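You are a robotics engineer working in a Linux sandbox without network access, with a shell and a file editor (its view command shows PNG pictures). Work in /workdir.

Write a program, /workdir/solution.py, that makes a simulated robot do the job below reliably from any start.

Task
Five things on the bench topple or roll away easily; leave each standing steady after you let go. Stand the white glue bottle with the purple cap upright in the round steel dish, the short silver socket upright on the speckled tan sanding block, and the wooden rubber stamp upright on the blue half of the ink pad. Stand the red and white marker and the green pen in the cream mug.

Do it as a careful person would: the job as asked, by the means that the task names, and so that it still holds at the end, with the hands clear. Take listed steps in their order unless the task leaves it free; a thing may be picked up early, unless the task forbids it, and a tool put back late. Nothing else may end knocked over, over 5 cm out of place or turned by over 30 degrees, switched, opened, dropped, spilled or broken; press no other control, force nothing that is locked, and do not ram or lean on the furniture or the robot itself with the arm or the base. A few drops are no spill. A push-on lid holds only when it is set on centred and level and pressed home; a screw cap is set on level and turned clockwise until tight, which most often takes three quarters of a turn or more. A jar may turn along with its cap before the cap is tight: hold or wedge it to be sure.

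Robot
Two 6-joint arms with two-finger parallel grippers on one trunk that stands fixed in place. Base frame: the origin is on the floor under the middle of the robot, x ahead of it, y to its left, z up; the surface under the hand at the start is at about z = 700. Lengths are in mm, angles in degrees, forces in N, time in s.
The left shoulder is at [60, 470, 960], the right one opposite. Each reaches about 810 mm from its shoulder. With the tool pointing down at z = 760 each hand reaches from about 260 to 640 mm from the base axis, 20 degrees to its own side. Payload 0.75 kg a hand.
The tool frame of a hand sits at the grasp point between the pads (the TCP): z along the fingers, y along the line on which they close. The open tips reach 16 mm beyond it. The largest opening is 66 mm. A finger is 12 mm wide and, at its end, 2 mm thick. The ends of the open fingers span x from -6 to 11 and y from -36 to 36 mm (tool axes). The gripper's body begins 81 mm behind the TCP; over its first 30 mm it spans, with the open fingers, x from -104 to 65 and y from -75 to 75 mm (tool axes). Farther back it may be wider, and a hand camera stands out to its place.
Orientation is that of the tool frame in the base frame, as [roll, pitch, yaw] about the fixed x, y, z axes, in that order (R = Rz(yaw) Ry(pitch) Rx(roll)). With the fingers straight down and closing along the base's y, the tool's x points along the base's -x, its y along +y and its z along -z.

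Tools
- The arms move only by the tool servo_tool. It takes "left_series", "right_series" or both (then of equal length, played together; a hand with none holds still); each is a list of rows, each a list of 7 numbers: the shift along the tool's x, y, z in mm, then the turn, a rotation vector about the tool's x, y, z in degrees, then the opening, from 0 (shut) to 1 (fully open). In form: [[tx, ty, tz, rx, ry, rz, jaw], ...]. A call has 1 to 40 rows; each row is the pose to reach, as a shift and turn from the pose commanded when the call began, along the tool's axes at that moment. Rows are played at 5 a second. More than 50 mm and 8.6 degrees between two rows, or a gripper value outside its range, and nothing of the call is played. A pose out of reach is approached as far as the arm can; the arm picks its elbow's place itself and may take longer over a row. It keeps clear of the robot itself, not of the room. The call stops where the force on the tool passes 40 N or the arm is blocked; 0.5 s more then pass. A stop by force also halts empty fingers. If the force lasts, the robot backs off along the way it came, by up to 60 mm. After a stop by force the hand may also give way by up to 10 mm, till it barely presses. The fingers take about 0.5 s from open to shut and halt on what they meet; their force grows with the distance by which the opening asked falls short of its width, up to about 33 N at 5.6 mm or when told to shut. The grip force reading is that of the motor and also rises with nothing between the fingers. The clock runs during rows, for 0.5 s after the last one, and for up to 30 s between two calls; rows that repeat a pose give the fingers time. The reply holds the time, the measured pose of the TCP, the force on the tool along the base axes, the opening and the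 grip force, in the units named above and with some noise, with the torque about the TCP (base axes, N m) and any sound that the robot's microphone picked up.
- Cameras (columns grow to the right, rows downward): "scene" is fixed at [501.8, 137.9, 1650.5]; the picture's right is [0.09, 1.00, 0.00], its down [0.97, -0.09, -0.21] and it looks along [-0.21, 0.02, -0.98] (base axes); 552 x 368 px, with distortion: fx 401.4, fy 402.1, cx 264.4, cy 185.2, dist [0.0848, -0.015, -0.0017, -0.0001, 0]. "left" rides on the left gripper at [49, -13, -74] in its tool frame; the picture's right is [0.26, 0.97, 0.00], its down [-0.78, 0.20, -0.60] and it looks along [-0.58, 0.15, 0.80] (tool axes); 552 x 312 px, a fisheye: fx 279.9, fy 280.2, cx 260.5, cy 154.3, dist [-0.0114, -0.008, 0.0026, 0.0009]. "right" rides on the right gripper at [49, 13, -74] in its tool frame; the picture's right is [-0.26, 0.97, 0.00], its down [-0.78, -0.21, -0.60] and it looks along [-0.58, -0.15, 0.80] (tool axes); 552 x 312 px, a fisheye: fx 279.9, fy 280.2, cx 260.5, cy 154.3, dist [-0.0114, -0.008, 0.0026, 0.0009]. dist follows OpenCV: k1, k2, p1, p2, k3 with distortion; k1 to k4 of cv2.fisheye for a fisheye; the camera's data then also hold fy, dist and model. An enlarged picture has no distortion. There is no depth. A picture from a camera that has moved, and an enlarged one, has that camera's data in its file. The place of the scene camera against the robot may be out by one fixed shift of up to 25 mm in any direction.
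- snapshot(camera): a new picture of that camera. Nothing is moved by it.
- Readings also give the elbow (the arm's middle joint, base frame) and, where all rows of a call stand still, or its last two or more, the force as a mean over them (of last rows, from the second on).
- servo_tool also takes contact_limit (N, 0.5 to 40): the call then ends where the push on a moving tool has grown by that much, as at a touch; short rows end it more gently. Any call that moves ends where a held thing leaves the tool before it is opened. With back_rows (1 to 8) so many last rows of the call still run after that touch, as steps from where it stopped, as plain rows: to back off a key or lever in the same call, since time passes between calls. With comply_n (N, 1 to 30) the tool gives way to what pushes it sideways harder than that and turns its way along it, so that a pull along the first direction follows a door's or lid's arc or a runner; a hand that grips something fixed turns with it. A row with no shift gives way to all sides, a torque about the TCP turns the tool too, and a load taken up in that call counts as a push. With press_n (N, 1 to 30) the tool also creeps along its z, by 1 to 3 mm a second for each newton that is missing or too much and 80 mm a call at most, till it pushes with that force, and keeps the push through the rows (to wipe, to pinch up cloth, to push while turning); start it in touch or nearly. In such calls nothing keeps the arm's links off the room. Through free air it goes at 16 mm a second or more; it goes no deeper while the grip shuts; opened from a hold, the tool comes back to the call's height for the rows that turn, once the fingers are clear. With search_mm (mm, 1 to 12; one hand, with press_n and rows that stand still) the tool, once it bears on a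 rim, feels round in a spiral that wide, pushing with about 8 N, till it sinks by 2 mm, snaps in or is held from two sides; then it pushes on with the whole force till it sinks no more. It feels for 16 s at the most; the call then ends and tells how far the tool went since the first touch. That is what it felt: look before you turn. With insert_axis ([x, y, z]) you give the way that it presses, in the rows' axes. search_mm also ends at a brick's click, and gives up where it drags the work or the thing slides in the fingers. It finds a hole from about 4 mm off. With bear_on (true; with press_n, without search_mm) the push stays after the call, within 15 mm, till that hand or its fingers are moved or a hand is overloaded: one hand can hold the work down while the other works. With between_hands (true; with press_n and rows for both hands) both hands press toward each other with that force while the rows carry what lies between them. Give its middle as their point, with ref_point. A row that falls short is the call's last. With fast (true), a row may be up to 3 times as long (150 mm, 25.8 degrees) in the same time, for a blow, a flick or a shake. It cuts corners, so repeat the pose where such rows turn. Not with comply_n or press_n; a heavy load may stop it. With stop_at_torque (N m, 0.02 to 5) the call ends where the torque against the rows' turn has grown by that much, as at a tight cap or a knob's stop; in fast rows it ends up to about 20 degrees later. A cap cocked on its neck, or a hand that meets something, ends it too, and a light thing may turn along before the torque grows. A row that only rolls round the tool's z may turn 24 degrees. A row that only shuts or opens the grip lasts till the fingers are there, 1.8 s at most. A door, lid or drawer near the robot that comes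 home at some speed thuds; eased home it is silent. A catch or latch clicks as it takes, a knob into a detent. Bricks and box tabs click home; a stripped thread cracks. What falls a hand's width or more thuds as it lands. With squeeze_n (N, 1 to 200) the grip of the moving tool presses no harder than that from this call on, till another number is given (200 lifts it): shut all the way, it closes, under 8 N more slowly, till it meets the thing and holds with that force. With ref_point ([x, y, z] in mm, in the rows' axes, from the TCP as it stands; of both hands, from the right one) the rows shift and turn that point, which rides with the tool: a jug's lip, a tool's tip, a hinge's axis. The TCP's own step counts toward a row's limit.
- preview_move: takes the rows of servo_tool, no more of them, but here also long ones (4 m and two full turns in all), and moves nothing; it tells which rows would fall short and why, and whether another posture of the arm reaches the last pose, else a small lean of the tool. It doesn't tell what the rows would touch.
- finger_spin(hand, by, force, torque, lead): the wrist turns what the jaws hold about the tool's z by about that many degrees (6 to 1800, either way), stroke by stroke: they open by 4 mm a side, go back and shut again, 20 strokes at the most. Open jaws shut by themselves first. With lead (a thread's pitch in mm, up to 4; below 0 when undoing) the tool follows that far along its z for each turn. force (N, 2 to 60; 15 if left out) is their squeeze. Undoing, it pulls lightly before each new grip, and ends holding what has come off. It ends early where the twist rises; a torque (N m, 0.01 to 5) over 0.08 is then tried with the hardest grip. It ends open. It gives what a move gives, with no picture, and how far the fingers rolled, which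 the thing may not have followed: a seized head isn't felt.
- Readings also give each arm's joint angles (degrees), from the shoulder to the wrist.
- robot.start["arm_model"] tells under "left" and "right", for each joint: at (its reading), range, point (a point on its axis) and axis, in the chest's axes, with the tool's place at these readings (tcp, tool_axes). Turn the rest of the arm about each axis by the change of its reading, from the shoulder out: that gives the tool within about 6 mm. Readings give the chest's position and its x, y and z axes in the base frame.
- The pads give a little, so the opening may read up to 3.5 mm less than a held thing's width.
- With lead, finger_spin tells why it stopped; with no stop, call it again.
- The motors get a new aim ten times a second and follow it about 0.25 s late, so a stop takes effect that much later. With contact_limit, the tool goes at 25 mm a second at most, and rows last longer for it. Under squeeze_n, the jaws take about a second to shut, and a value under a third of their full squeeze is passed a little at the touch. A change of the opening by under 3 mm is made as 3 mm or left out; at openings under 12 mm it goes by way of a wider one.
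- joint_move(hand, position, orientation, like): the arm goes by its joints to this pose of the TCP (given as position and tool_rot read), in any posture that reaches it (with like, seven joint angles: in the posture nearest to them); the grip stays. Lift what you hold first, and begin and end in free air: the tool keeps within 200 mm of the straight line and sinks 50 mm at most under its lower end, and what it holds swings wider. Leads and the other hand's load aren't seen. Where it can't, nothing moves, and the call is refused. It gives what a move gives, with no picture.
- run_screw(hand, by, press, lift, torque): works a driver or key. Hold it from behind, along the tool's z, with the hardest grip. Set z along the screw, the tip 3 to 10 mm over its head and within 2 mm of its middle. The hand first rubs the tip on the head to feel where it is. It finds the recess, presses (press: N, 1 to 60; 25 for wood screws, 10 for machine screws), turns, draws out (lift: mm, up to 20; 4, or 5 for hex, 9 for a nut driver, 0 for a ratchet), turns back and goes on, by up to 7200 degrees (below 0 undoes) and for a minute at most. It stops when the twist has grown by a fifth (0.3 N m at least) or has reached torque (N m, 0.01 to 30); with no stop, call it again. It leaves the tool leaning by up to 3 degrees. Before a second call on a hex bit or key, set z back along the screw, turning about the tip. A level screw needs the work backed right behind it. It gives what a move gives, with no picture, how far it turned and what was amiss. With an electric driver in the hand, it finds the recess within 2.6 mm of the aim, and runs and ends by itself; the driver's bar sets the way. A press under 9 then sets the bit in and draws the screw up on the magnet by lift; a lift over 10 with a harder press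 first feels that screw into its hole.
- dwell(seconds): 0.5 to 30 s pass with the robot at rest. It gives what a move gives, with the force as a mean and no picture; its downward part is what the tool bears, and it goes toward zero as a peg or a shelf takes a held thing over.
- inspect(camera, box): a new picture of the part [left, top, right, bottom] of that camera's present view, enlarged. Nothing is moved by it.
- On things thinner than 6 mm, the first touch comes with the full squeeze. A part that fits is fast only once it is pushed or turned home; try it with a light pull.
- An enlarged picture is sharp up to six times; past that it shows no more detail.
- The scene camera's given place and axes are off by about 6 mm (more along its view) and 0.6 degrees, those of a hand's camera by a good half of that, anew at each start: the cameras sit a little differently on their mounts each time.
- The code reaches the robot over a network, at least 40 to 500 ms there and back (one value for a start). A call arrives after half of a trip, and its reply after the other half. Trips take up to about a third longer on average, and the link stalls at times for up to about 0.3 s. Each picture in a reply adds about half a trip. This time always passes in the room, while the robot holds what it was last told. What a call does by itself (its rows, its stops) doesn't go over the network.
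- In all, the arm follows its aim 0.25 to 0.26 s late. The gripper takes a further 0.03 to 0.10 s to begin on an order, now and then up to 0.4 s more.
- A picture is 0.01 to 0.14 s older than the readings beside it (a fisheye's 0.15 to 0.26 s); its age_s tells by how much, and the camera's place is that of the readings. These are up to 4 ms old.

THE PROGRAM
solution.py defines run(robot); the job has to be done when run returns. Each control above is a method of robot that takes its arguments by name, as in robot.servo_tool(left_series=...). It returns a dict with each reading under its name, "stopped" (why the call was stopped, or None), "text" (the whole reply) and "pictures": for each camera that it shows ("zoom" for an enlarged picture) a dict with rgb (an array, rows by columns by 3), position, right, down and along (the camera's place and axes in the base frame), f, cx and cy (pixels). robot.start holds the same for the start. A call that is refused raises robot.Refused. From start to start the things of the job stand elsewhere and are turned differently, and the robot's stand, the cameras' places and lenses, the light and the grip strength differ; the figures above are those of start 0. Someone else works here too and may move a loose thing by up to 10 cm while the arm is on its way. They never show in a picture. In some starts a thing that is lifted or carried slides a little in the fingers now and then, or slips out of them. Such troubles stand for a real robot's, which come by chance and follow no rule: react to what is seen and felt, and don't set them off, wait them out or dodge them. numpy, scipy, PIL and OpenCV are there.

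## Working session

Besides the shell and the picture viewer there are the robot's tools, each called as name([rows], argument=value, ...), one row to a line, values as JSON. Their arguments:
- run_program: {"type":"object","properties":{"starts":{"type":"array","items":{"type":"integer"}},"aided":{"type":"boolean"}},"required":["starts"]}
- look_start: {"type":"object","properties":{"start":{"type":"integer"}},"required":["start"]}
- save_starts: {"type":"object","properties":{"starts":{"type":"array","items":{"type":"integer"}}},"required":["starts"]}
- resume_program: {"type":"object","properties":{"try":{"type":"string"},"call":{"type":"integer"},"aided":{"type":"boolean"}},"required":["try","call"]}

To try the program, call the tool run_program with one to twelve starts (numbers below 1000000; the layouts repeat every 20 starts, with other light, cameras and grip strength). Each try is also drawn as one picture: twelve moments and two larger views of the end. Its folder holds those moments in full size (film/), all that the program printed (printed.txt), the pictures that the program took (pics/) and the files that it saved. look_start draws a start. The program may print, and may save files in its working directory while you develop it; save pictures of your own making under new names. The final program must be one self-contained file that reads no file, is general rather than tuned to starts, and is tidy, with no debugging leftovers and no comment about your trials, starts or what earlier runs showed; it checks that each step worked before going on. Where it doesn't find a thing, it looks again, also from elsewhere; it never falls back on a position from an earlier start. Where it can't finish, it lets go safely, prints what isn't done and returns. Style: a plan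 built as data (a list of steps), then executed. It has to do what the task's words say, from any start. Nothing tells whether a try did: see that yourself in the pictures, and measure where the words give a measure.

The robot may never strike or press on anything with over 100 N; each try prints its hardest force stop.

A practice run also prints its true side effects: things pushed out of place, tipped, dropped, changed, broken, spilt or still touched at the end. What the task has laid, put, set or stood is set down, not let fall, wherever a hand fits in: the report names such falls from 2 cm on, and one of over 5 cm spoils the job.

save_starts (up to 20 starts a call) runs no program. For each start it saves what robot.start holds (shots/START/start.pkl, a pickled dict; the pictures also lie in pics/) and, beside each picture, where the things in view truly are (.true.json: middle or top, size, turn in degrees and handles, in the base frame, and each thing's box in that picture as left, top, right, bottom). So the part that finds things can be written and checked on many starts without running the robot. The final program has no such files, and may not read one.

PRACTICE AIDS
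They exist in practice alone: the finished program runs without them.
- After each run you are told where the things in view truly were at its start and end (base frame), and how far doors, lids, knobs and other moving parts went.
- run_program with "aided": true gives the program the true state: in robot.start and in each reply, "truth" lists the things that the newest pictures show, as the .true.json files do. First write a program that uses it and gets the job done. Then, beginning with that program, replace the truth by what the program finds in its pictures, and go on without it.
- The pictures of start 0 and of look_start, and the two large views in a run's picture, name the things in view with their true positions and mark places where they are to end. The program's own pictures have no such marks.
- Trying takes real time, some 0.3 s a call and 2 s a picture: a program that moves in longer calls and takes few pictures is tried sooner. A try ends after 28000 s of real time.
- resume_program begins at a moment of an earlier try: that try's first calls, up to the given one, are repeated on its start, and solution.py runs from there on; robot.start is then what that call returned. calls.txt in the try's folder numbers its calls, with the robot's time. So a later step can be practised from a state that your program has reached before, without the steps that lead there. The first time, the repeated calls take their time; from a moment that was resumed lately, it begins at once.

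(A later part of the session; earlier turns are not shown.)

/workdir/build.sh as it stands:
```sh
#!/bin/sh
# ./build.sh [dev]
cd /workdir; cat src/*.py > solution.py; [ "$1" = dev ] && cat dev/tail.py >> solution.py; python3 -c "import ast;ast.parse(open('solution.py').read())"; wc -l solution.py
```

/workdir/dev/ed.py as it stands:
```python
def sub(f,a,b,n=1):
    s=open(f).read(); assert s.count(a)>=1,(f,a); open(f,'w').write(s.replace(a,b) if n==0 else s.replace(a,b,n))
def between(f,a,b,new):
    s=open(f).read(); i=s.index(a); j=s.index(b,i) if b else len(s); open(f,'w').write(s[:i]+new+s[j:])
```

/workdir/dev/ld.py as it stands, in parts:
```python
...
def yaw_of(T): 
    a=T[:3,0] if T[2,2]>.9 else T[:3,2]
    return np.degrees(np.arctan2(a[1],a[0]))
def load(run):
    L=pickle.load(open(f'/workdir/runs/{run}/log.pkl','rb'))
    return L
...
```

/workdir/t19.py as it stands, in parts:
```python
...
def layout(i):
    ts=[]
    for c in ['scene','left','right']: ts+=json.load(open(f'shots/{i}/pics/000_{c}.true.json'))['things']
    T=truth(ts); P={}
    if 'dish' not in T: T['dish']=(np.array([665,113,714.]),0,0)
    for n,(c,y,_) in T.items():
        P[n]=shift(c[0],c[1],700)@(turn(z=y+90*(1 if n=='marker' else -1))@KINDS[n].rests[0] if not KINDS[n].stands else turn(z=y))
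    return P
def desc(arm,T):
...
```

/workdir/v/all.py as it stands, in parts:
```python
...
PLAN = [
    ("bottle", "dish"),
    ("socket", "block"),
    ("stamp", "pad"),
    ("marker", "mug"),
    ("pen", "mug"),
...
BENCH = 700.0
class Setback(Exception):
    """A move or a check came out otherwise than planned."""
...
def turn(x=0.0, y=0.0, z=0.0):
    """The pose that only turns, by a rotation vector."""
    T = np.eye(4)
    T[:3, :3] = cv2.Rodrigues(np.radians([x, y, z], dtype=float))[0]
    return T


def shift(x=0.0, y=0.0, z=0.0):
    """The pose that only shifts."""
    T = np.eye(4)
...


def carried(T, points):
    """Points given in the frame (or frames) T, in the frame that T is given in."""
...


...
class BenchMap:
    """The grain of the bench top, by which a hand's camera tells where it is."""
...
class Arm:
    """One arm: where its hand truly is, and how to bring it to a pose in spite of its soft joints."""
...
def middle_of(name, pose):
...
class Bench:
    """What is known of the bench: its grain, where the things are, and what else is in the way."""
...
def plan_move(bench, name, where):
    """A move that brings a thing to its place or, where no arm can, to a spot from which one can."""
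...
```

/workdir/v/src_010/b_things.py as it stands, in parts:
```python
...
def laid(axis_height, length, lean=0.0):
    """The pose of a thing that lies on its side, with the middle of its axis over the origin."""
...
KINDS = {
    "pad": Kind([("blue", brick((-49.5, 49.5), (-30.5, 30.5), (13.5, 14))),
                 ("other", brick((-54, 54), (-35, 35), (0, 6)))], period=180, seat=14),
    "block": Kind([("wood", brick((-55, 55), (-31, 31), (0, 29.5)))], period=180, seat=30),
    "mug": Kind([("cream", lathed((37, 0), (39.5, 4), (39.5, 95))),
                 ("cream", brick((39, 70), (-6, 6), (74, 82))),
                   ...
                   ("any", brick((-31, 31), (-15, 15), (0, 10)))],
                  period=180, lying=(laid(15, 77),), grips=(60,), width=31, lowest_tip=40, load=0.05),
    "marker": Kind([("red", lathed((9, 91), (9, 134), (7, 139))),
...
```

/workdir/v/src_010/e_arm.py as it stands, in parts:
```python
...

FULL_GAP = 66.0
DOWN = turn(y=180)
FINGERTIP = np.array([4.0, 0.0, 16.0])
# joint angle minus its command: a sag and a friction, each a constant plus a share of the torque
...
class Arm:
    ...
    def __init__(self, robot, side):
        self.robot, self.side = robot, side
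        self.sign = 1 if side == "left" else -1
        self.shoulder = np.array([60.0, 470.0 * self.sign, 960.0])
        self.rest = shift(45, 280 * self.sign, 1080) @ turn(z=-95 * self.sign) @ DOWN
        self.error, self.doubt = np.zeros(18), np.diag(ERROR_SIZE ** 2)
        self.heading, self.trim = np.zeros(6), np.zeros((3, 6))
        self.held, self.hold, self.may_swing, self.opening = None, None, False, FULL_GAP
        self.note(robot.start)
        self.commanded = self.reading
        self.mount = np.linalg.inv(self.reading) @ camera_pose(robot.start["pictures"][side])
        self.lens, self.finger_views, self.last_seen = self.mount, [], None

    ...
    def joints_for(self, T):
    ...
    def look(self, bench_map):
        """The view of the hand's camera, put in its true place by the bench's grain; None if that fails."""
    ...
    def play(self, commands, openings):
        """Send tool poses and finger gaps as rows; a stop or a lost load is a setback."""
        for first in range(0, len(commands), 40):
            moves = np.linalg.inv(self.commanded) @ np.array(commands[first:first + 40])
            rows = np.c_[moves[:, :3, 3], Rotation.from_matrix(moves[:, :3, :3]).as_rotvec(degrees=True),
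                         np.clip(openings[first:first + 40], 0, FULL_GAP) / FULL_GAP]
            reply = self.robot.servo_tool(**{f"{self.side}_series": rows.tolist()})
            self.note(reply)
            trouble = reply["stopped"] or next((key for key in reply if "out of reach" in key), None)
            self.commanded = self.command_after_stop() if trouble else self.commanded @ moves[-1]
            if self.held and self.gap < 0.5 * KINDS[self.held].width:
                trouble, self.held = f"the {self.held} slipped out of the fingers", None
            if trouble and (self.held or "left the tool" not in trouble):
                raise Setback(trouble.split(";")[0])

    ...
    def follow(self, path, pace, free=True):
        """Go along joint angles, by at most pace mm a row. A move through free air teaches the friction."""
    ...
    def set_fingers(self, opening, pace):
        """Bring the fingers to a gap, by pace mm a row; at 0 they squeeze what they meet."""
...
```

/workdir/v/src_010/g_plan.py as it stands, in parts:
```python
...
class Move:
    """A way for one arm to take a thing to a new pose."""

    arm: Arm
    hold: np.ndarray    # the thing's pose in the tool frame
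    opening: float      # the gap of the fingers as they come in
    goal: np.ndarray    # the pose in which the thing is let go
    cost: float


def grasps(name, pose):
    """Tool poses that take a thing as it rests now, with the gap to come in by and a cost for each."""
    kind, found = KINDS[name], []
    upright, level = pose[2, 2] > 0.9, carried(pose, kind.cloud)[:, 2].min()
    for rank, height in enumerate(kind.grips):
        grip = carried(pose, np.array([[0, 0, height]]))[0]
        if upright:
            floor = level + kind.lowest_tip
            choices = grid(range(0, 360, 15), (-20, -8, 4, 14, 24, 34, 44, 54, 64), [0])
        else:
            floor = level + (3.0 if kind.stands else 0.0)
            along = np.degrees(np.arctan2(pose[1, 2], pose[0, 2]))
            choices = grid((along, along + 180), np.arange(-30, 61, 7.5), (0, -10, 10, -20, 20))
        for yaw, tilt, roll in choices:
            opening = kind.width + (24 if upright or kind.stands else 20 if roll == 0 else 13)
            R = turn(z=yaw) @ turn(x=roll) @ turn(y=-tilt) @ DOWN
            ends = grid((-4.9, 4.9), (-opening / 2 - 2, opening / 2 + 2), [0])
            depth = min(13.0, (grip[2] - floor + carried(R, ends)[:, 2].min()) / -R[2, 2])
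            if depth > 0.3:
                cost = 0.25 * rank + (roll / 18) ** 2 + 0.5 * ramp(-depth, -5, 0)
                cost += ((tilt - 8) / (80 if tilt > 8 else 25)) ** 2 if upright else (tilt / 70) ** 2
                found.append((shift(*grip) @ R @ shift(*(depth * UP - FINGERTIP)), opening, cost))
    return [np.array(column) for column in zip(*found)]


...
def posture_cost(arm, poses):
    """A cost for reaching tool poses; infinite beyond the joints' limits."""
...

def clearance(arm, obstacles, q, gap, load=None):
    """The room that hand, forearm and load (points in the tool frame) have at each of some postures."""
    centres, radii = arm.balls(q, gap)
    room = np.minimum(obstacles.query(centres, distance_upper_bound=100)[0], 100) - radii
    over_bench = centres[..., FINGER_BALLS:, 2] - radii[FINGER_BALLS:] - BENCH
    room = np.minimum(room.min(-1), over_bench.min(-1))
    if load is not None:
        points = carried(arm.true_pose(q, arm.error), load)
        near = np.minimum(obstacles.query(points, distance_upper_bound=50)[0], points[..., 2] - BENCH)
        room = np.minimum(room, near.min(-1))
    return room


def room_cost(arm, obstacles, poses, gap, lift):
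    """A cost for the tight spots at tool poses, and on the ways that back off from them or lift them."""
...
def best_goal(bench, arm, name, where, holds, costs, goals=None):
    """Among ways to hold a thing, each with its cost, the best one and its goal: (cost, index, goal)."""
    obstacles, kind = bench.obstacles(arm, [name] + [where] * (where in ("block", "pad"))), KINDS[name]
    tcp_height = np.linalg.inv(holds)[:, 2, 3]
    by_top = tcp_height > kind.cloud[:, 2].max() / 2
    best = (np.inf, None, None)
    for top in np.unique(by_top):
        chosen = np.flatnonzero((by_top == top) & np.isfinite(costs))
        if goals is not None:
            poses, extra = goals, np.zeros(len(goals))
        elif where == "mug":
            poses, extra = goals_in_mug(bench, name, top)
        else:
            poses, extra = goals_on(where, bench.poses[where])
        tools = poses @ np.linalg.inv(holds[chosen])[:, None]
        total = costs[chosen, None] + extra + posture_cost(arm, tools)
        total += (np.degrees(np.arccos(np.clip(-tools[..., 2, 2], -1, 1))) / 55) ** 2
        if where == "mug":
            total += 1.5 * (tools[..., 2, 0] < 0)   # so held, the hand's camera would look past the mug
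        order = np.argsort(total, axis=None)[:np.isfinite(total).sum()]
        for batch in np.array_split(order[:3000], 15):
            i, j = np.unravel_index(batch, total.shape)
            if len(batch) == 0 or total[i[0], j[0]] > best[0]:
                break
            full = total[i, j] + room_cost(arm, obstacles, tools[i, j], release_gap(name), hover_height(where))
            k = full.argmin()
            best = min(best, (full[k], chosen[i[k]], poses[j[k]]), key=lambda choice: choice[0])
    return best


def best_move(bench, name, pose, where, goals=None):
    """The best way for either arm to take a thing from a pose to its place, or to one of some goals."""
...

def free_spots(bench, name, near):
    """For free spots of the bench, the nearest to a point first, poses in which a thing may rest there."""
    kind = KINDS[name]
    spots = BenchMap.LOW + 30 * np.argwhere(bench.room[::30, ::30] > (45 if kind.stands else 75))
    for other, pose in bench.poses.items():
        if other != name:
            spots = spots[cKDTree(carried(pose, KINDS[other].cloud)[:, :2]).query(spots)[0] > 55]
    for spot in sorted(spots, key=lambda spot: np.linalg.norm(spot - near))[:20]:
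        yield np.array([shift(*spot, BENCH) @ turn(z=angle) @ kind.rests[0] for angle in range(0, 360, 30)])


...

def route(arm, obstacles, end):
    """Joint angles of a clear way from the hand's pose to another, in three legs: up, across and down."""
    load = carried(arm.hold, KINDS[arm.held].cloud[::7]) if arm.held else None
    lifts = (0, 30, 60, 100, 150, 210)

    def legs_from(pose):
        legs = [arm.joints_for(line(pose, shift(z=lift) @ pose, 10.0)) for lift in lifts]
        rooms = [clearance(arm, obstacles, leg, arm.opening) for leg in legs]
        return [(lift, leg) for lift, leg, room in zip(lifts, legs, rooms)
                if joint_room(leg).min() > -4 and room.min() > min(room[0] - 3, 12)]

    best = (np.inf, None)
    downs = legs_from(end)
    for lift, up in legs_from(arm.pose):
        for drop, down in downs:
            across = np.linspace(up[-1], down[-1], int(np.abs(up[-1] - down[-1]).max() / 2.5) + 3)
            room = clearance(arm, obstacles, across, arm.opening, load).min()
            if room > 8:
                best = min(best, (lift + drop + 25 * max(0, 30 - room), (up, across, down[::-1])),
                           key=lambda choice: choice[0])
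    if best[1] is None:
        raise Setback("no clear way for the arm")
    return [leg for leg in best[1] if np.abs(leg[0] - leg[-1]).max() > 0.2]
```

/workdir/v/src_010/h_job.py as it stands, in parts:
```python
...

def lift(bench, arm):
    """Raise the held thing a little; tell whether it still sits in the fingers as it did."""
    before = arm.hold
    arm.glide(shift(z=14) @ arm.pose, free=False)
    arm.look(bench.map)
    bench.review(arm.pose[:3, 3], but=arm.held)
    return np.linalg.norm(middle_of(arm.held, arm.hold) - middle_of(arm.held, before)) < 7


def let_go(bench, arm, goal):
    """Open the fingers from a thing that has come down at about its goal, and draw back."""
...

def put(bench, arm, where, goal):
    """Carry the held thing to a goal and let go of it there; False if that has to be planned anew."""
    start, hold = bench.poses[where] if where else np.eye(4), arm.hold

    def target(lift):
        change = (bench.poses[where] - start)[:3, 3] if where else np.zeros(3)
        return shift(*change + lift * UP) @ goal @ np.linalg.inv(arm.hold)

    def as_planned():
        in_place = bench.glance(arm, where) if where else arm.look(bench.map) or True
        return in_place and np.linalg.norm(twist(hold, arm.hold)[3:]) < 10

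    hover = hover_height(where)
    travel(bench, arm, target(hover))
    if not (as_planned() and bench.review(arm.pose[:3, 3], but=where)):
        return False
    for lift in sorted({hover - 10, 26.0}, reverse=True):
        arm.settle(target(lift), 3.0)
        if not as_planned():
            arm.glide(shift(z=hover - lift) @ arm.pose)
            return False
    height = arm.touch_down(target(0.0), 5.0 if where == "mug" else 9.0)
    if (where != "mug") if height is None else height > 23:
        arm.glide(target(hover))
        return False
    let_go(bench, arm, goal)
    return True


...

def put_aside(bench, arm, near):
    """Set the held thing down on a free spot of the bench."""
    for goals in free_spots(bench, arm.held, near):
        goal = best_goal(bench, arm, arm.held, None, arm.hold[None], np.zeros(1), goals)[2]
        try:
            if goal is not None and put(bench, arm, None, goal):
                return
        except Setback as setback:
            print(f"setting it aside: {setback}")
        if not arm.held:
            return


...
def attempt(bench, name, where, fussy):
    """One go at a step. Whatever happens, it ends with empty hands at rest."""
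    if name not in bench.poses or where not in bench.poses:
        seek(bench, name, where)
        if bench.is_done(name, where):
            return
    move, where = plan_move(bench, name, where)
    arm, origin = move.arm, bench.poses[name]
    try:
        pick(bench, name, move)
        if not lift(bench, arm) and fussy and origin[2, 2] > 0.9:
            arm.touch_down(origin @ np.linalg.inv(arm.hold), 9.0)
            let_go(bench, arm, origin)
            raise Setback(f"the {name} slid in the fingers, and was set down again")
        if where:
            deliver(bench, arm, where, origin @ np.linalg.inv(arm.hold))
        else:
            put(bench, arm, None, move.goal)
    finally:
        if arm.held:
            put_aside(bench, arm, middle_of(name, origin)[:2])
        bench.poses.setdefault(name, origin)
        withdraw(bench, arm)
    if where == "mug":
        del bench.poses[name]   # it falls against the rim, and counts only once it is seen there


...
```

```bash
cd /workdir && cat > t42.py <<'E'
__name__='x'; exec(open('t19.py').read())
# offline planning for toppled things
name=sys.argv[1]; rest=int(sys.argv[2]); where=dict(PLAN)[name]; rng=np.random.default_rng(int(sys.argv[3]) if len(sys.argv)>3 else 0)
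def scene(i):
    class R: start=pickle.load(open(f'shots/{i}/start.pkl','rb'))
    arms=[Arm(R,h) for h in ('left','right')]; B=Bench(R,arms); B.poses=layout(i); B.room[130:500,300:1200]=99
    for n,w in PLAN:
        if n==name: break
        B.poses[n]=B.poses[w]@shift(z=KINDS[w].seat)
    home=B.poses.pop(name); others=cKDTree(np.vstack([carried(p,KINDS[n].cloud) for n,p in B.poses.items()])[:,:2])
    while 1:
        s=rng.random()**2; c=home[:2,3]*(1-s)+s*B.poses[where][:2,3]+rng.normal(0,45,2)
        P=shift(*c,700)@turn(z=rng.random()*360)@KINDS[name].lying[rest]; pts=carried(P,KINDS[name].cloud)
        if others.query(pts[:,:2])[0].min()>6 and pts[:,0].min()>215 and pts[:,0].max()<650: break
    B.poses[name]=P
    return B
if len(sys.argv)<5:
  for i in range(20):
    B=scene(i); t=time.time(); o=[]; P=B.poses[name]
    for rep in range(3):
        try: m,w=plan_move(B,name,where)
        except Setback as e: o.append(f'{name} FAIL'); break
        a=m.arm; g=B.poses[name]@np.linalg.inv(m.hold); p=m.goal@np.linalg.inv(m.hold)
        o.append(f"{a.side[0]} {m.cost:.1f} {desc(a,g)}>{desc(a,p)}{'' if w else ' RELAY z%.1f'%m.goal[2,2]}"); B.poses[name]=m.goal
        if w: break
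    print(i,middle_of(name,P).round(),round(yaw_of(P)),' | '.join(o),round(time.time()-t))
E
python3 - <<'E'
exec(open('/workdir/dev/ed.py').read())
sub('src/b_things.py','period=180, lying=(laid(15, 77),), grips=(60,), width=31, lowest_tip=40, load=0.05),',
 'period=180, lying=(laid(15.5, 77), laid(22, 77, -18) @ turn(z=90)),\n                  grips=(60,), width=31, lowest_tip=40, load=0.05),')
E
python3 - <<'E'
exec(open('/workdir/dev/ld.py').read())
for r in KINDS['stamp'].lying: print([carried(r,p)[:,2].min().round(1) for c,p in KINDS['stamp'].parts], r[:3,2])
E
(python3 t42.py stamp 0 > v/a.txt &  python3 t42.py stamp 1 > v/b.txt; wait); cat v/a.txt v/b.txt
```

```text
[np.float64(0.1), np.float64(6.8), np.float64(0.5), np.float64(0.5)] [ 0. -1.  0.]
[np.float64(0.1), np.float64(15.3), np.float64(-0.2), np.float64(1.3)] [ 0.   -0.95 -0.31]
0 [512. 350. 716.] -84 l 4.6 t38 m3>t-52 m11 0
1 [485. 294. 716.] -89 stamp FAIL 1
2 [594. 237. 716.] 22 l 8.9 t20 m4>t90 m2 1
3 [442. 135. 716.] 39 l 4.1 t46 m1>t-45 m11 0
4 [564. 330. 716.] 32 l 6.4 t-18 m3>t75 m7 RELAY z1.0 | l 0.1 t4 m25>t4 m15 1
5 [410. 381. 716.] 134 l 2.2 t39 m16>t-52 m22 0
6 [596. 228. 716.] -4 stamp FAIL 1
7 [585.  18. 716.] -71 stamp FAIL 0
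8 [502. 417. 716.] -111 l 2.4 t45 m15>t-45 m15 0
9 [487. 214. 716.] -92 l 10.1 t-12 m4>t83 m4 RELAY z1.0 | l 0.2 t14 m15>t14 m14 2
10 [433.  41. 716.] 174 l 4.7 t46 m15>t-45 m8 0
11 [507.  86. 716.] 172 l 2.0 t-30 m12>t60 m14 0
12 [567. 166. 716.] -139 stamp FAIL 1
13 [507. 362. 716.] 104 l 1.5 t45 m17>t-45 m16 0
14 [420.  69. 716.] 174 l 1.9 t45 m15>t-45 m10 0
15 [537.  57. 716.] -84 stamp FAIL 0
16 [488. 380. 716.] 65 l 2.1 t45 m7>t-45 m15 0
17 [437. -37. 716.] 121 l 3.0 t30 m9>t-60 m9 0
18 [508.  15. 716.] -105 r 6.7 t31 m5>t-60 m3 RELAY z1.0 | l 0.0 t4 m21>t4 m22 2
19 [593. 120. 716.] -74 stamp FAIL 0
0 [512. 350. 722.] -84 stamp FAIL 2
1 [485. 294. 722.] -89 stamp FAIL 1
2 [594. 237. 722.] 22 stamp FAIL 1
3 [442. 135. 722.] 39 l 4.7 t46 m1>t-63 m25 0
4 [564. 330. 722.] 32 l 9.1 t-30 m1>t85 m5 2
5 [410. 381. 722.] 134 l 4.5 t-31 m17>t78 m6 RELAY z1.0 | l 0.1 t4 m23>t4 m23 2
6 [596. 228. 722.] -4 stamp FAIL 1
7 [585.  18. 722.] -71 stamp FAIL 0
8 [451. 425. 722.] 119 l 2.7 t53 m17>t-55 m22 0
9 [518. 193. 722.] -111 l 6.2 t-31 m3>t78 m5 RELAY z1.0 | l 0.1 t14 m20>t14 m18 1
10 [446. 134. 722.] -92 stamp FAIL 2
11 [488.   7. 722.] 174 stamp FAIL 1
12 [567. 166. 722.] -139 stamp FAIL 1
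13 [507. 362. 722.] 104 l 2.7 t46 m15>t-63 m27 0
14 [420.  69. 722.] 174 l 3.6 t45 m15>t-63 m5 0
15 [537.  57. 722.] -84 stamp FAIL 0
16 [493. 362. 722.] -66 l 5.8 t-22 m10>t86 m4 0
17 [437. -37. 722.] 121 l 7.9 t46 m3>t-63 m16 1
18 [508.  15. 722.] -105 stamp FAIL 1
19 [593. 120. 722.] -74 stamp FAIL 0
```

```bash
cd /workdir && python3 - <<'E'
exec(open('/workdir/dev/ed.py').read())
g='src/g_plan.py'
sub(g,'''    cost: float


def grasps''','''    cost: float
    lag: float = None   # if it is tipped up on the bench, the angle by which it pivots in the fingers


def grasps''')
sub(g,"depth = min(13.0, (grip[2]","depth = min(13.0 if upright else 9.0, (grip[2]")
between(g,'def free_spots','def route','''def free_spots(bench, name, pose, near):
    """For free spots of the bench, the nearest to a point first, sets of poses in which a thing that
    rests at some pose may be set down: upright, turned any way, and lying as it does, turned one way."""
    kind = KINDS[name]
    rest = max(kind.rests, key=lambda rest: rest[2, :3] @ pose[2, :3])
    spots = BenchMap.LOW + 30 * np.argwhere(bench.room[::30, ::30] > (45 if kind.stands else 75))
    for other, place in bench.poses.items():
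        if other != name:
            spots = spots[cKDTree(carried(place, KINDS[other].cloud)[:, :2]).query(spots)[0] > 55]
    for spot in sorted(spots, key=lambda spot: np.linalg.norm(spot - near))[:20]:
        turned = np.array([shift(*spot, BENCH) @ turn(z=angle) for angle in range(0, 360, 30)])
        yield from [turned] * kind.stands
        yield from np.split(turned @ rest, 6) if rest[2, 2] < 0.9 else ()


def tipping(name, pose, hold, lag):
    """Poses of a lying thing as it is tipped up about the edge of its foot, and of the hand on its top."""
    edge, top = shift(y=-KINDS[name].lying[0][2, 3]), shift(z=KINDS[name].grips[0])
    parts = np.linspace(0, 1, 19)
    things = np.array([pose @ edge @ turn(x=-90 * part) @ np.linalg.inv(edge) for part in parts])
    return things, things @ top @ np.array([turn(x=lag * part) for part in parts]) @ np.linalg.inv(hold @ top)


def tipping_moves(bench, name):
    """The ways for either arm to tip a lying thing up."""
    pose = bench.poses[name]
    for arm in bench.arms:
        obstacles = bench.obstacles(arm, [name])
        for tool, opening, cost in zip(*grasps(name, pose)):
            hold = np.linalg.inv(tool) @ pose
            for lag in (0, 30, 60, 90, 120) if abs(tool[2, 1]) < 0.01 else ():
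                things, tools = tipping(name, pose, hold, lag)
                total = cost + lag / 90 + posture_cost(arm, tools).max() + slant_cost(tools[-1])
                if np.isfinite(total):
                    total += room_cost(arm, obstacles, tools[::3], opening, 0.0).max()
                    yield Move(arm, hold, opening, things[-1], total, lag)


def plan_move(bench, name, where):
    """A move that brings a thing to its place or, where no arm can, to a pose from which one can."""
    pose = bench.poses[name]
    if pose[2, 2] < 0.9 and KINDS[name].load > 0.1:     # too heavy to be held level by its top
        options = [(move, None, 0.0) for move in tipping_moves(bench, name) if np.isfinite(move.cost)]
    else:
        options = [(move, where, 0.0) for move in [best_move(bench, name, pose, where)] if move]
    if not options or options[0][1] and options[0][0].cost > 6:
        near = (pose[:2, 3] + bench.poses[where][:2, 3]) / 6 + (200, 0)
        for goals in free_spots(bench, name, pose, near):
            first = best_move(bench, name, pose, None, goals)
            second = first and best_move(bench, name, first.goal, where)
            if second:
                options.append((first, None, second.cost + 1.5))
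            if len(options) > 8:
                break
    if not options:
        raise Setback("no arm has a clear way to do it")
    return min(options, key=lambda option: option[0].cost + option[2])[:2]


''')
sub(g,'''        total = costs[chosen, None] + extra + posture_cost(arm, tools)
        total += (np.degrees(np.arccos(np.clip(-tools[..., 2, 2], -1, 1))) / 55) ** 2
''','''        total = costs[chosen, None] + extra + posture_cost(arm, tools) + slant_cost(tools)
''')
sub(g,'''def clearance(''','''def slant_cost(poses):
    """A cost for tool poses whose fingers don't point down."""
    return (np.degrees(np.arccos(np.clip(-poses[..., 2, 2], -1, 1))) / 55) ** 2


def clearance(''')
h='src/h_job.py'
sub(h,'''def put_aside(bench, arm, near):
    """Set the held thing down on a free spot of the bench."""
    for goals in free_spots(bench, arm.held, near):''','''def put_aside(bench, arm, origin):
    """Set the held thing down on a free spot of the bench, near the pose from which it was taken."""
    for goals in free_spots(bench, arm.held, origin, middle_of(arm.held, origin)[:2]):''')
sub(h,"put_aside(bench, arm, middle_of(name, origin)[:2])","put_aside(bench, arm, origin)")
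sub(h,'''def put(bench''','''def tip_up(bench, arm, lag):
    """Tip the held thing up about its foot, with a grip so light that it can pivot, and let go."""
    things, tools = tipping(arm.held, arm.pose @ arm.hold, arm.hold, lag)
    tools[1:, 2, 3] -= 3    # so that the foot keeps its hold on the bench
    arm.squeeze = LIGHT_SQUEEZE
    try:
        arm.set_fingers(0.0, 30.0)
        arm.follow(arm.joints_for(tools[1:]), 9.0, free=False)
    finally:
        arm.squeeze = FULL_SQUEEZE
    arm.hold = np.linalg.inv(tools[-1]) @ shift(z=-3) @ things[-1]
    arm.look(bench.map)
    if (arm.pose @ arm.hold)[2, 2] < 0.975:
        raise Setback(f"the {arm.held} didn't come upright")
    let_go(bench, arm, things[-1])


def put(bench''')
sub(h,'''        if not lift(bench, arm) and fussy and origin[2, 2] > 0.9:
''','''        if move.lag is not None:
            tip_up(bench, arm, move.lag)
        elif not lift_off(bench, arm) and fussy and origin[2, 2] > 0.9:
''')
sub(h,'''set down again")
        if where:''','''set down again")
        elif where:''')
sub(h,"def lift(bench, arm):","def lift_off(bench, arm):")
e='src/e_arm.py'
sub(e,"FULL_GAP = 66.0\n","FULL_GAP = 66.0\nFULL_SQUEEZE, LIGHT_SQUEEZE = 200, 10\n")
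sub(e,"        self.held, self.hold, self.may_swing, self.opening = None, None, False, FULL_GAP\n","        self.held, self.hold, self.may_swing = None, None, False\n        self.opening, self.squeeze = FULL_GAP, FULL_SQUEEZE\n")
sub(e,'''self.robot.servo_tool(**{f"{self.side}_series": rows.tolist()})''','''self.robot.servo_tool(**{f"{self.side}_series": rows.tolist()}, squeeze_n=self.squeeze)''')
E
sed -i "s/B.room\[130:500,300:1200\]=99$/B.room[130:500,300:1200]=99/; s/{'' if w else ' RELAY z%.1f'%m.goal\[2,2\]}/{'' if w else ' RELAY z%.1f lag %s'%(m.goal[2,2],m.lag)}/" t42.py
(python3 t42.py stamp 0 > v/a.txt;  python3 t42.py bottle 0 >> v/a.txt) &  python3 t42.py stamp 1 > v/b.txt; wait; cat v/a.txt v/b.txt
```

```text
0 [512. 350. 716.] -84 l 5.5 t25 m6>t-68 m15 0
1 [485. 294. 716.] -89 l 0.4 t0 m19>t0 m14 RELAY z0.0 lag None | l 2.6 t38 m17>t-52 m17 3
2 [594. 237. 716.] 22 l 3.7 t12 m4>t12 m5 RELAY z0.0 lag None | l 2.6 t30 m7>t-60 m25 2
3 [442. 135. 716.] 39 l 4.1 t46 m1>t-45 m11 0
4 [564. 330. 716.] 32 l 0.6 t10 m13>t10 m23 RELAY z0.0 lag None | l 2.6 t39 m14>t-52 m21 2
5 [410. 381. 716.] 134 l 2.2 t39 m16>t-52 m22 0
6 [596. 228. 716.] -4 l 1.4 t23 m6>t23 m22 RELAY z0.0 lag None | l 2.2 t31 m9>t-60 m17 2
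7 [585.  18. 716.] -71 stamp FAIL 2
8 [502. 417. 716.] -111 l 2.2 t45 m15>t-45 m15 0
9 [487. 214. 716.] -92 l 2.8 t-18 m12>t-18 m18 RELAY z0.0 lag None | l 2.0 t38 m16>t-52 m28 2
10 [433.  41. 716.] 174 l 4.7 t46 m15>t-45 m8 0
11 [507.  86. 716.] 172 l 2.0 t-30 m13>t60 m14 0
12 [567. 166. 716.] -139 stamp FAIL 5
13 [507. 362. 716.] 104 l 1.5 t45 m18>t-45 m16 0
14 [420.  69. 716.] 174 l 1.9 t46 m13>t-45 m12 0
15 [537.  57. 716.] -84 l 3.2 t-25 m1>t-25 m12 RELAY z0.0 lag None | l 2.2 t38 m22>t-52 m17 1
16 [488. 380. 716.] 65 l 1.9 t45 m7>t-45 m15 0
17 [437. -37. 716.] 121 l 2.8 t30 m9>t-60 m9 0
18 [508.  15. 716.] -105 l 3.8 t-30 m3>t-30 m18 RELAY z0.0 lag None | l 2.9 t31 m15>t-60 m10 3
19 [593. 120. 716.] -74 l 5.8 t-25 m1>t-25 m4 RELAY z0.0 lag None | l 3.9 t-18 m15>t75 m6 7
0 [366. -52. 721.] -89 r 1.7 t30 m14>t-60 m-35 RELAY z1.0 lag 90 | l 1.5 t44 m21>t44 m14 1
1 [ 373. -100.  721.] 143 r 1.0 t23 m14>t-68 m-5 RELAY z1.0 lag 60 | r 1.6 t44 m22>t44 m14 0
2 [275. -76. 721.] -116 r 2.2 t-23 m16>t-112 m-55 RELAY z1.0 lag 120 | r 0.6 t34 m21>t34 m18 1
3 [ 331. -305.  721.] 174 r 1.0 t-8 m17>t-97 m-42 RELAY z1.0 lag 90 | r 0.0 t4 m38>t4 m31 1
4 [ 364. -143.  721.] -84 r 1.1 t8 m21>t-82 m-35 RELAY z1.0 lag 90 | r 0.6 t34 m16>t34 m18 1
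5 [ 553. -109.  721.] 14 r 3.3 t45 m3>t135 m-10 RELAY z1.0 lag 120 | l 3.5 t54 m7>t54 m10 0
6 [ 386. -249.  721.] -145 r 1.0 t0 m17>t-90 m-52 RELAY z1.0 lag 90 | r 0.6 t34 m21>t34 m18 0
7 [ 410. -332.  721.] 86 r 1.2 t-8 m19>t-97 m11 RELAY z1.0 lag 90 | r 0.1 t14 m19>t14 m29 1
8 [ 508. -114.  721.] -39 r 1.4 t-12 m7>t-12 m15 RELAY z0.0 lag None | r 2.0 t30 m13>t-60 m-35 RELAY z1.0 lag 90 | l 1.5 t44 m23>t44 m15 2
9 [ 387. -237.  721.] 52 r 1.4 t8 m21>t98 m7 RELAY z1.0 lag 90 | r 0.1 t14 m17>t14 m29 0
10 [ 317. -416.  721.] -97 r 1.0 t-23 m16>t68 m6 RELAY z1.0 lag 60 | r 0.0 t4 m30>t4 m35 1
11 [ 343. -338.  721.] 57 r 1.8 t-7 m8>t-97 m10 RELAY z1.0 lag 90 | r 0.1 t4 m14>t4 m35 1
12 [ 352. -309.  721.] -40 r 0.9 t-23 m26>t68 m9 RELAY z1.0 lag 60 | r 0.1 t14 m17>t14 m29 1
13 [342. -97. 721.] 91 r 1.1 t8 m17>t98 m-11 RELAY z1.0 lag 90 | r 1.2 t34 m43>t34 m16 0
14 [ 277. -395.  721.] 81 r 1.0 t-23 m30>t68 m-3 RELAY z1.0 lag 60 | r 0.2 t4 m11>t4 m31 1
15 [ 353. -370.  721.] -46 r 0.9 t-23 m27>t68 m5 RELAY z1.0 lag 60 | r 0.0 t4 m25>t4 m31 1
16 [414. -96. 721.] 115 r 1.3 t15 m12>t105 m-4 RELAY z1.0 lag 90 | r 1.6 t44 m20>t44 m14 0
17 [ 302. -410.  721.] 161 r 1.3 t-15 m17>t-105 m-33 RELAY z1.0 lag 90 | r 0.0 t4 m32>t4 m38 0
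18 [ 371. -288.  721.] 94 r 2.3 t15 m23>t-75 m26 RELAY z1.0 lag 60 | r 0.0 t4 m31>t4 m31 1
19 [ 410. -287.  721.] 121 r 0.9 t-23 m25>t68 m14 RELAY z1.0 lag 60 | r 0.2 t14 m24>t14 m24 1
0 [512. 350. 722.] -84 l 0.2 t7 m17>t7 m17 RELAY z-0.3 lag None | l 3.2 t45 m12>t-63 m15 3
1 [485. 294. 722.] -89 l 0.5 t0 m19>t0 m17 RELAY z-0.3 lag None | l 2.9 t45 m18>t-63 m17 3
2 [594. 237. 722.] 22 l 3.5 t20 m6>t20 m10 RELAY z-0.3 lag None | l 7.2 t46 m6>t-63 m23 30
3 [442. 135. 722.] 39 l 4.7 t46 m1>t-63 m25 0
4 [564. 330. 722.] 32 l 0.8 t10 m13>t10 m18 RELAY z-0.3 lag None | l 4.2 t46 m9>t-63 m18 5
5 [410. 381. 722.] 134 l 0.0 t0 m16>t0 m16 RELAY z-0.3 lag None | l 3.3 t45 m15>t-63 m13 4
6 [596. 228. 722.] -4 l 1.5 t25 m9>t25 m18 RELAY z-0.3 lag None | l 2.3 t45 m16>t-63 m24 12
7 [585.  18. 722.] -71 stamp FAIL 2
8 [451. 425. 722.] 119 l 2.7 t53 m17>t-55 m22 0
9 [518. 193. 722.] -111 l 0.9 t-8 m9>t-8 m12 RELAY z-0.3 lag None | l 3.7 t46 m8>t-63 m7 3
10 [446. 134. 722.] -92 l 0.4 t8 m13>t8 m16 RELAY z-0.3 lag None | l 3.3 t46 m10>t-63 m22 5
11 [488.   7. 722.] 174 l 3.1 t25 m8>t25 m21 RELAY z-0.3 lag None | l 3.5 t45 m14>t-63 m20 3
12 [567. 166. 722.] -139 stamp FAIL 5
13 [507. 362. 722.] 104 l 2.6 t45 m17>t-63 m25 0
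14 [420.  69. 722.] 174 l 3.6 t46 m12>t-63 m8 0
15 [537.  57. 722.] -84 l 4.7 t25 m2>t25 m10 RELAY z-0.3 lag None | l 2.9 t45 m18>t-63 m22 2
16 [493. 362. 722.] -66 l 5.8 t-22 m10>t86 m4 0
17 [437. -37. 722.] 121 l 1.5 t31 m8>t31 m17 RELAY z-0.3 lag None | l 3.7 t46 m13>t-63 m15 3
18 [508.  15. 722.] -105 l 4.9 t25 m2>t25 m7 RELAY z-0.3 lag None | l 3.1 t45 m10>t-63 m26 4
19 [593. 120. 722.] -74 stamp FAIL 6
```

```bash
cd /workdir && ./build.sh dev && echo 'PLAN_ALL=PLAN; _att=attempt
def attempt(bench,name,where,fussy):
    if name not in ONLY: raise Setback("skipped")
    _att(bench,name,where,fussy)
ONLY=("bottle",)
_done=Bench.is_done
Bench.is_done=lambda b,n,w: _done(b,n,w) or (n not in ONLY and (n,w) in PLAN and w!="mug") 
_sv=Bench.survey
def _survey(b):
    _sv(b)
    if all(_done(b,*s) for s in PLAN if s[0] in ONLY): raise SystemExit
Bench.survey=_survey
_r2=run
def run(robot):
    try: _r2(robot)
    except SystemExit: print("stopped early")
' > dev/only.py && cat dev/only.py >> solution.py
```

```text
1743 solution.py
```

resume_program(try="010_start16", call=33, aided=true)

```text
start 16: the program ran to its end; ended at 479 s after 314 calls; force stops 0; side effects: wood glue is still touched; picture: runs/012_start16/film.png
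truly, at the start (base frame, mm): glue bottle middle [323.0, -65.0, 787.0], turned 107.0 degrees; screw dish top [550.0, 10.0, 714.0], turned -90.0 degrees; 19 mm socket middle [399.0, 135.0, 714.0], turned -86.0 degrees; sanding block middle [600.0, 150.0, 715.0], turned -90.0 degrees; rubber stamp middle [607.0, 281.0, 739.0], turned -125.0 degrees; ink pad top [393.0, 367.0, 714.0], turned -126.0 degrees; marker pen middle [293.0, 58.0, 709.0], turned 69.0 degrees; mug middle [488.0, 170.0, 747.0], turned 0.0 degrees; pen middle [279.0, 319.0, 705.0], turned -84.0 degrees; ink pad middle [422.0, 346.0, 708.0], turned -126.0 degrees; steel parts dish middle [550.0, 10.0, 721.0], turned -90.0 degrees; spare plate screw middle [544.0, -92.0, 704.0], turned -70.0 degrees; spray bottle middle [580.0, -210.0, 835.0], turned 10.0 degrees; spare plate screw middle [528.0, -154.0, 704.0], turned 170.0 degrees; spare plate screw middle [574.0, -108.0, 704.0], turned 40.0 degrees; parts drawer middle [417.0, 80.0, 591.0], slid to 0.0 (shut 0.0, open 330.0)
truly, at the end (base frame, mm): glue bottle middle [37.0, -305.0, 1026.0], turned -170.0 degrees; screw dish top [558.0, 14.0, 714.0], turned -89.0 degrees; 19 mm socket middle [399.0, 135.0, 714.0], turned -86.0 degrees; sanding block middle [600.0, 150.0, 715.0], turned -90.0 degrees; rubber stamp middle [607.0, 281.0, 739.0], turned -125.0 degrees; ink pad top [393.0, 367.0, 714.0], turned -126.0 degrees; marker pen middle [293.0, 58.0, 709.0], turned 69.0 degrees; mug middle [488.0, 170.0, 747.0], turned 0.0 degrees; pen middle [279.0, 319.0, 705.0], turned -84.0 degrees
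truly, parts that move: parts drawer slides from 0 (shut) to 330 (open) mm: 0 at the start, 0 to 0 on the way, 0 at the end; spare castor wheel turns from 0 (shut) to 360 (open) degrees: -0 at the start, -0 to -0 on the way, -0 at the end; spray bottle trigger turns from 0 (shut) to 20 (open) degrees: -0 at the start, -0 to -0 on the way, -0 at the end; tool drawer slides from 0 (shut) to 330 (open) mm: 0 at the start, 0 to 0 on the way, 0 at the end
setting it aside: the bottle slipped out of the fingers
bottle to dish: stopped in row 33 (right hand): the held thing left the tool
setting it aside: stopped in row 7 (right hand): the arm was blocked (forearm on something outside)
setting it aside: stopped in row 4 (right hand): the arm was blocked (forearm on something outside)
bottle to dish: the bottle didn't come upright
bottle to dish: no arm has a clear way to do it
bottle to dish: no arm has a clear way to do it
bottle to dish: no arm has a clear way to do it
bottle to dish: no arm has a clear way to do it
bottle to dish: no arm has a clear way to do it
marker to mug: skipped
marker to mug: skipped
marker to mug: skipped
marker to mug: skipped
marker to mug: skipped
marker to mug: skipped
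marker to mug: skipped
marker to mug: skipped
marker to mug: skipped
pen to mug: skipped
pen to mug: skipped
pen to mug: skipped
pen to mug: skipped
pen to mug: skipped
pen to mug: skipped
pen to mug: skipped
pen to mug: skipped
pen to mug: skipped
not done: the bottle isn't standing on or in the dish
not done: the marker isn't standing on or in the mug
not done: the pen isn't standing on or in the mug
calls 310 time 376.2 real 883
```

```bash
cd /workdir; grep -v "scene None\|scene True\|believe True\|felt" runs/012_start16/trace.txt | sed 's/ lens \[.*//; s/ dq \[[^]]*\]//; s/ h \[[^]]*\]//; s/follow //; s/verdict //' | cut -c1-170 | head -90
```

```text
[10] survey pad[392 361 707] block[600 143 715] mug[471 163 748] dish[551 4 721] bottle[368 -85 721] stamp[609 274 738] marker[292 52 709] pen[280 313 705] socket[399 128
[10] plan_move bottle->None right cost 4.2 tilt -8>83 q [56 38 103 -7 33 -143] [41 85 11 49 159 -131]
[11] r p40 at [345 -148 952] miss [0.3 0.5 1.1] gap 65.9 F [-9 -9 -0]
[13] set_fingers 53 -> 53.0
[14] r p40 at [306 -115 815] miss [-1.1 -1.9 -1.4] gap 53.0 F [-3 -7 5]
[15] bottle hand True score 0.82 shown 1.00 d [0.2 -1.3 0.0]
[16] r p12 at [313 -111 777] miss [1.8 0.5 0.4] gap 53.0 F [-5 -8 5]
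[17] bottle hand True score 0.82 shown 1.00 d [-0.8 1.0 0.0]
[19] r p12 at [315 -111 749] miss [0.8 -0.8 -0.5] gap 53.0 F [-6 -9 5]
[20] bottle hand True score 0.82 shown 1.00 d [1.5 -1.5 0.0]
[21] r p12 at [317 -110 726] miss [-0.3 -1.5 -1.2] gap 53.0 F [-6 -10 6]
[22] bottle hand True score 0.66 shown 0.89 d [6.1 6.3 0.0]
[23] set_fingers 20 -> 28.9
[24] set_fingers 0.0 -> 28.9
[25] set_fingers 0.0 -> 29.2
[26] STOPPED stopped in row 33 (right hand): the held thing left the tool; the commanded pose is now the measured one
[26] EXC Setback('stopped in row 33 (right hand): the held thing left the tool')
[27] EXC Setback('the bottle slipped out of the fingers')
[28] set_fingers 20.0 -> 19.9
[30] r p40 at [38 -286 1086] miss [-1.8 1.3 1.9] gap 19.9 F [1 10 4]
[39] spot bottle 0.78 1.00 [392 -75 721] z0.00
[39] survey pad[392 361 707] block[600 143 715] mug[471 163 748] dish[551 4 721] stamp[609 274 738] marker[292 52 709] pen[280 313 705] socket[399 128 714] bottle[392 -75
[39] plan_move bottle->None right cost 4.1 tilt 8>-82 q [55 43 93 -8 38 29] [43 85 11 42 161 43]
[40] set_fingers 53 -> 53.0
[41] r p40 at [338 -101 819] miss [-0.4 2.0 0.9] gap 53.0 F [-9 -12 2]
[42] bottle hand True score 0.75 shown 1.00 d [0.3 0.0 0.0]
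[43] r p12 at [342 -101 778] miss [-1.2 -0.0 -0.2] gap 53.0 F [-7 -10 5]
[44] bottle hand True score 0.74 shown 1.00 d [0.0 0.0 0.0]
[46] r p12 at [346 -100 750] miss [-0.8 -0.6 0.2] gap 53.0 F [-8 -11 6]
[47] bottle hand True score 0.72 shown 1.00 d [0.0 0.3 0.0]
[48] r p12 at [349 -98 729] miss [-0.1 -0.5 0.2] gap 53.0 F [-9 -11 6]
[49] bottle hand True score 0.73 shown 1.00 d [-0.2 1.0 0.0]
[50] set_fingers 20 -> 28.9
[51] set_fingers 0.0 -> 28.9
[52] set_fingers 0.0 -> 29.2
[53] TRUTH screw dish [550 10 714] -> [558 14 714] tilt None
[53] TRUTH steel parts dish [550 10 721] -> [558 14 721] tilt 0
[54] r p9 touch at [487 -21 843] miss [0.1 1.0 -2.1] gap 29.2 F [-14 -15 3]
[55] HOLD bottle [-29.3 -15.6 12.8] [0.0 48.0 0.0]
[56] r p28 at [489 -24 875] miss [2.5 0.5 1.4] gap 28.9 F [1 1 -12]
[59] r p28 at [394 -192 978] miss [-2.2 -0.7 -1.5] gap 28.9 F [15 5 -9]
[60] STOPPED stopped in row 7 (right hand): the arm was blocked (forearm on something outside); the commanded pose is now the measured one
[60] EXC Setback('stopped in row 7 (right hand): the arm was blocked (forearm on something outside)')
[61] STOPPED stopped in row 4 (right hand): the arm was blocked (forearm on something outside); the commanded pose is now the measured one
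[61] EXC Setback('stopped in row 4 (right hand): the arm was blocked (forearm on something outside)')
[62] r p28 at [364 -193 876] miss [-2.9 -1.7 -3.5] gap 28.9 F [2 -1 2]
[63] look FAILED
[64] dish scene False score 0.08 shown 0.17 d [0.0 0.0 0.0]
[64] spot dish 0.21 0.32 [664 -130 721] z1.00
[65] r p12 at [365 -191 867] miss [-1.3 0.3 -2.5] gap 28.9 F [-10 -3 6]
[66] look FAILED
[78] touch_down None after [-10.4 -1.7 -13.3]
[79] r p12 at [366 -192 879] miss [-0.6 -0.7 -0.8] gap 28.9 F [5 2 -14]
[80] r p28 at [360 17 942] miss [0.4 0.3 1.7] gap 28.9 F [10 8 -14]
[81] r p28 at [358 19 878] miss [-1.9 2.0 -1.5] gap 28.9 F [-8 -8 5]
[82] HOLD bottle [-0.4 -28.9 6.1] [-0.0 36.0 -0.0]
[82] look FAILED
[83] r p28 at [358 18 908] miss [-0.1 -0.5 0.6] gap 28.9 F [8 10 -14]
[86] r p28 at [41 -284 1088] miss [1.0 1.4 3.9] gap 28.9 F [-1 8 -0]
[95] spot dish 0.87 1.00 [559 7 721] z1.00
[95] spot bottle 0.00 1.00 [0 0 88] z1.00
[95] survey pad[392 361 707] block[600 143 715] mug[471 164 748] dish[559 7 721] stamp[609 274 738] marker[292 52 709] pen[280 313 705] socket[399 128 714]
[97] l p40 at [485 109 953] miss [2.3 0.6 1.7] gap 65.9 F [-3 4 3]
[98] spot bottle 0.00 1.00 [0 0 88] z1.00
[99] l p40 at [484 102 949] miss [-0.2 1.5 -2.6] gap 65.9 F [-11 10 -1]
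[100] spot bottle 0.00 1.00 [0 0 88] z1.00
[101] l p40 at [334 103 951] miss [-0.0 1.7 -0.5] gap 65.9 F [13 -14 0]
[102] spot bottle 0.00 1.00 [0 0 88] z1.00
[103] l p40 at [443 246 952] miss [-0.7 -3.7 0.4] gap 65.9 F [15 -9 1]
[104] spot bottle 0.00 1.00 [0 0 88] z1.00
[105] l p40 at [356 217 974] miss [1.7 1.8 -0.7] gap 65.9 F [3 -1 -8]
[106] spot bottle 0.00 1.00 [0 0 88] z1.00
[107] l p40 at [218 41 977] miss [-1.0 0.1 1.6] gap 65.9 F [-5 18 -6]
[108] spot bottle 0.00 1.00 [0 0 88] z1.00
[109] l p40 at [220 243 976] miss [1.0 1.8 0.6] gap 65.9 F [7 -13 3]
[110] spot bottle 0.00 1.00 [0 0 88] z1.00
[111] l p40 at [504 383 976] miss [-0.1 -1.8 0.7] gap 65.9 F [-18 3 -5]
[112] spot bottle 0.00 1.00 [0 0 88] z1.00
[113] l p40 at [356 384 975] miss [1.7 -1.0 -0.5] gap 65.9 F [14 -3 3]
[114] spot bottle 0.00 1.00 [0 0 88] z1.00
[115] l p40 at [202 416 976] miss [-2.0 0.7 0.7] gap 65.9 F [11 -3 3]
[116] spot bottle 0.00 1.00 [0 0 88] z1.00
[117] set_fingers 66.0 -> 65.9
[118] l p40 at [42 272 1084] miss [-1.0 -0.3 0.7] gap 65.9 F [2 6 -7]
[121] r p28 at [453 -152 911] miss [-0.6 1.7 0.7] gap 28.9 F [-11 -6 0]
[122] spot bottle 0.00 1.00 [0 0 88] z1.00
[123] r p28 at [334 -100 953] miss [-0.1 0.9 1.6] gap 28.9 F [1 0 -12]
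[124] spot bottle 0.55 0.49 [492 97 721] z0.00
[125] r p28 at [40 -287 1084] miss [0.5 -0.1 1.0] gap 28.9 F [2 12 3]
[126] plan_move EXC Setback('no arm has a clear way to do it')
```

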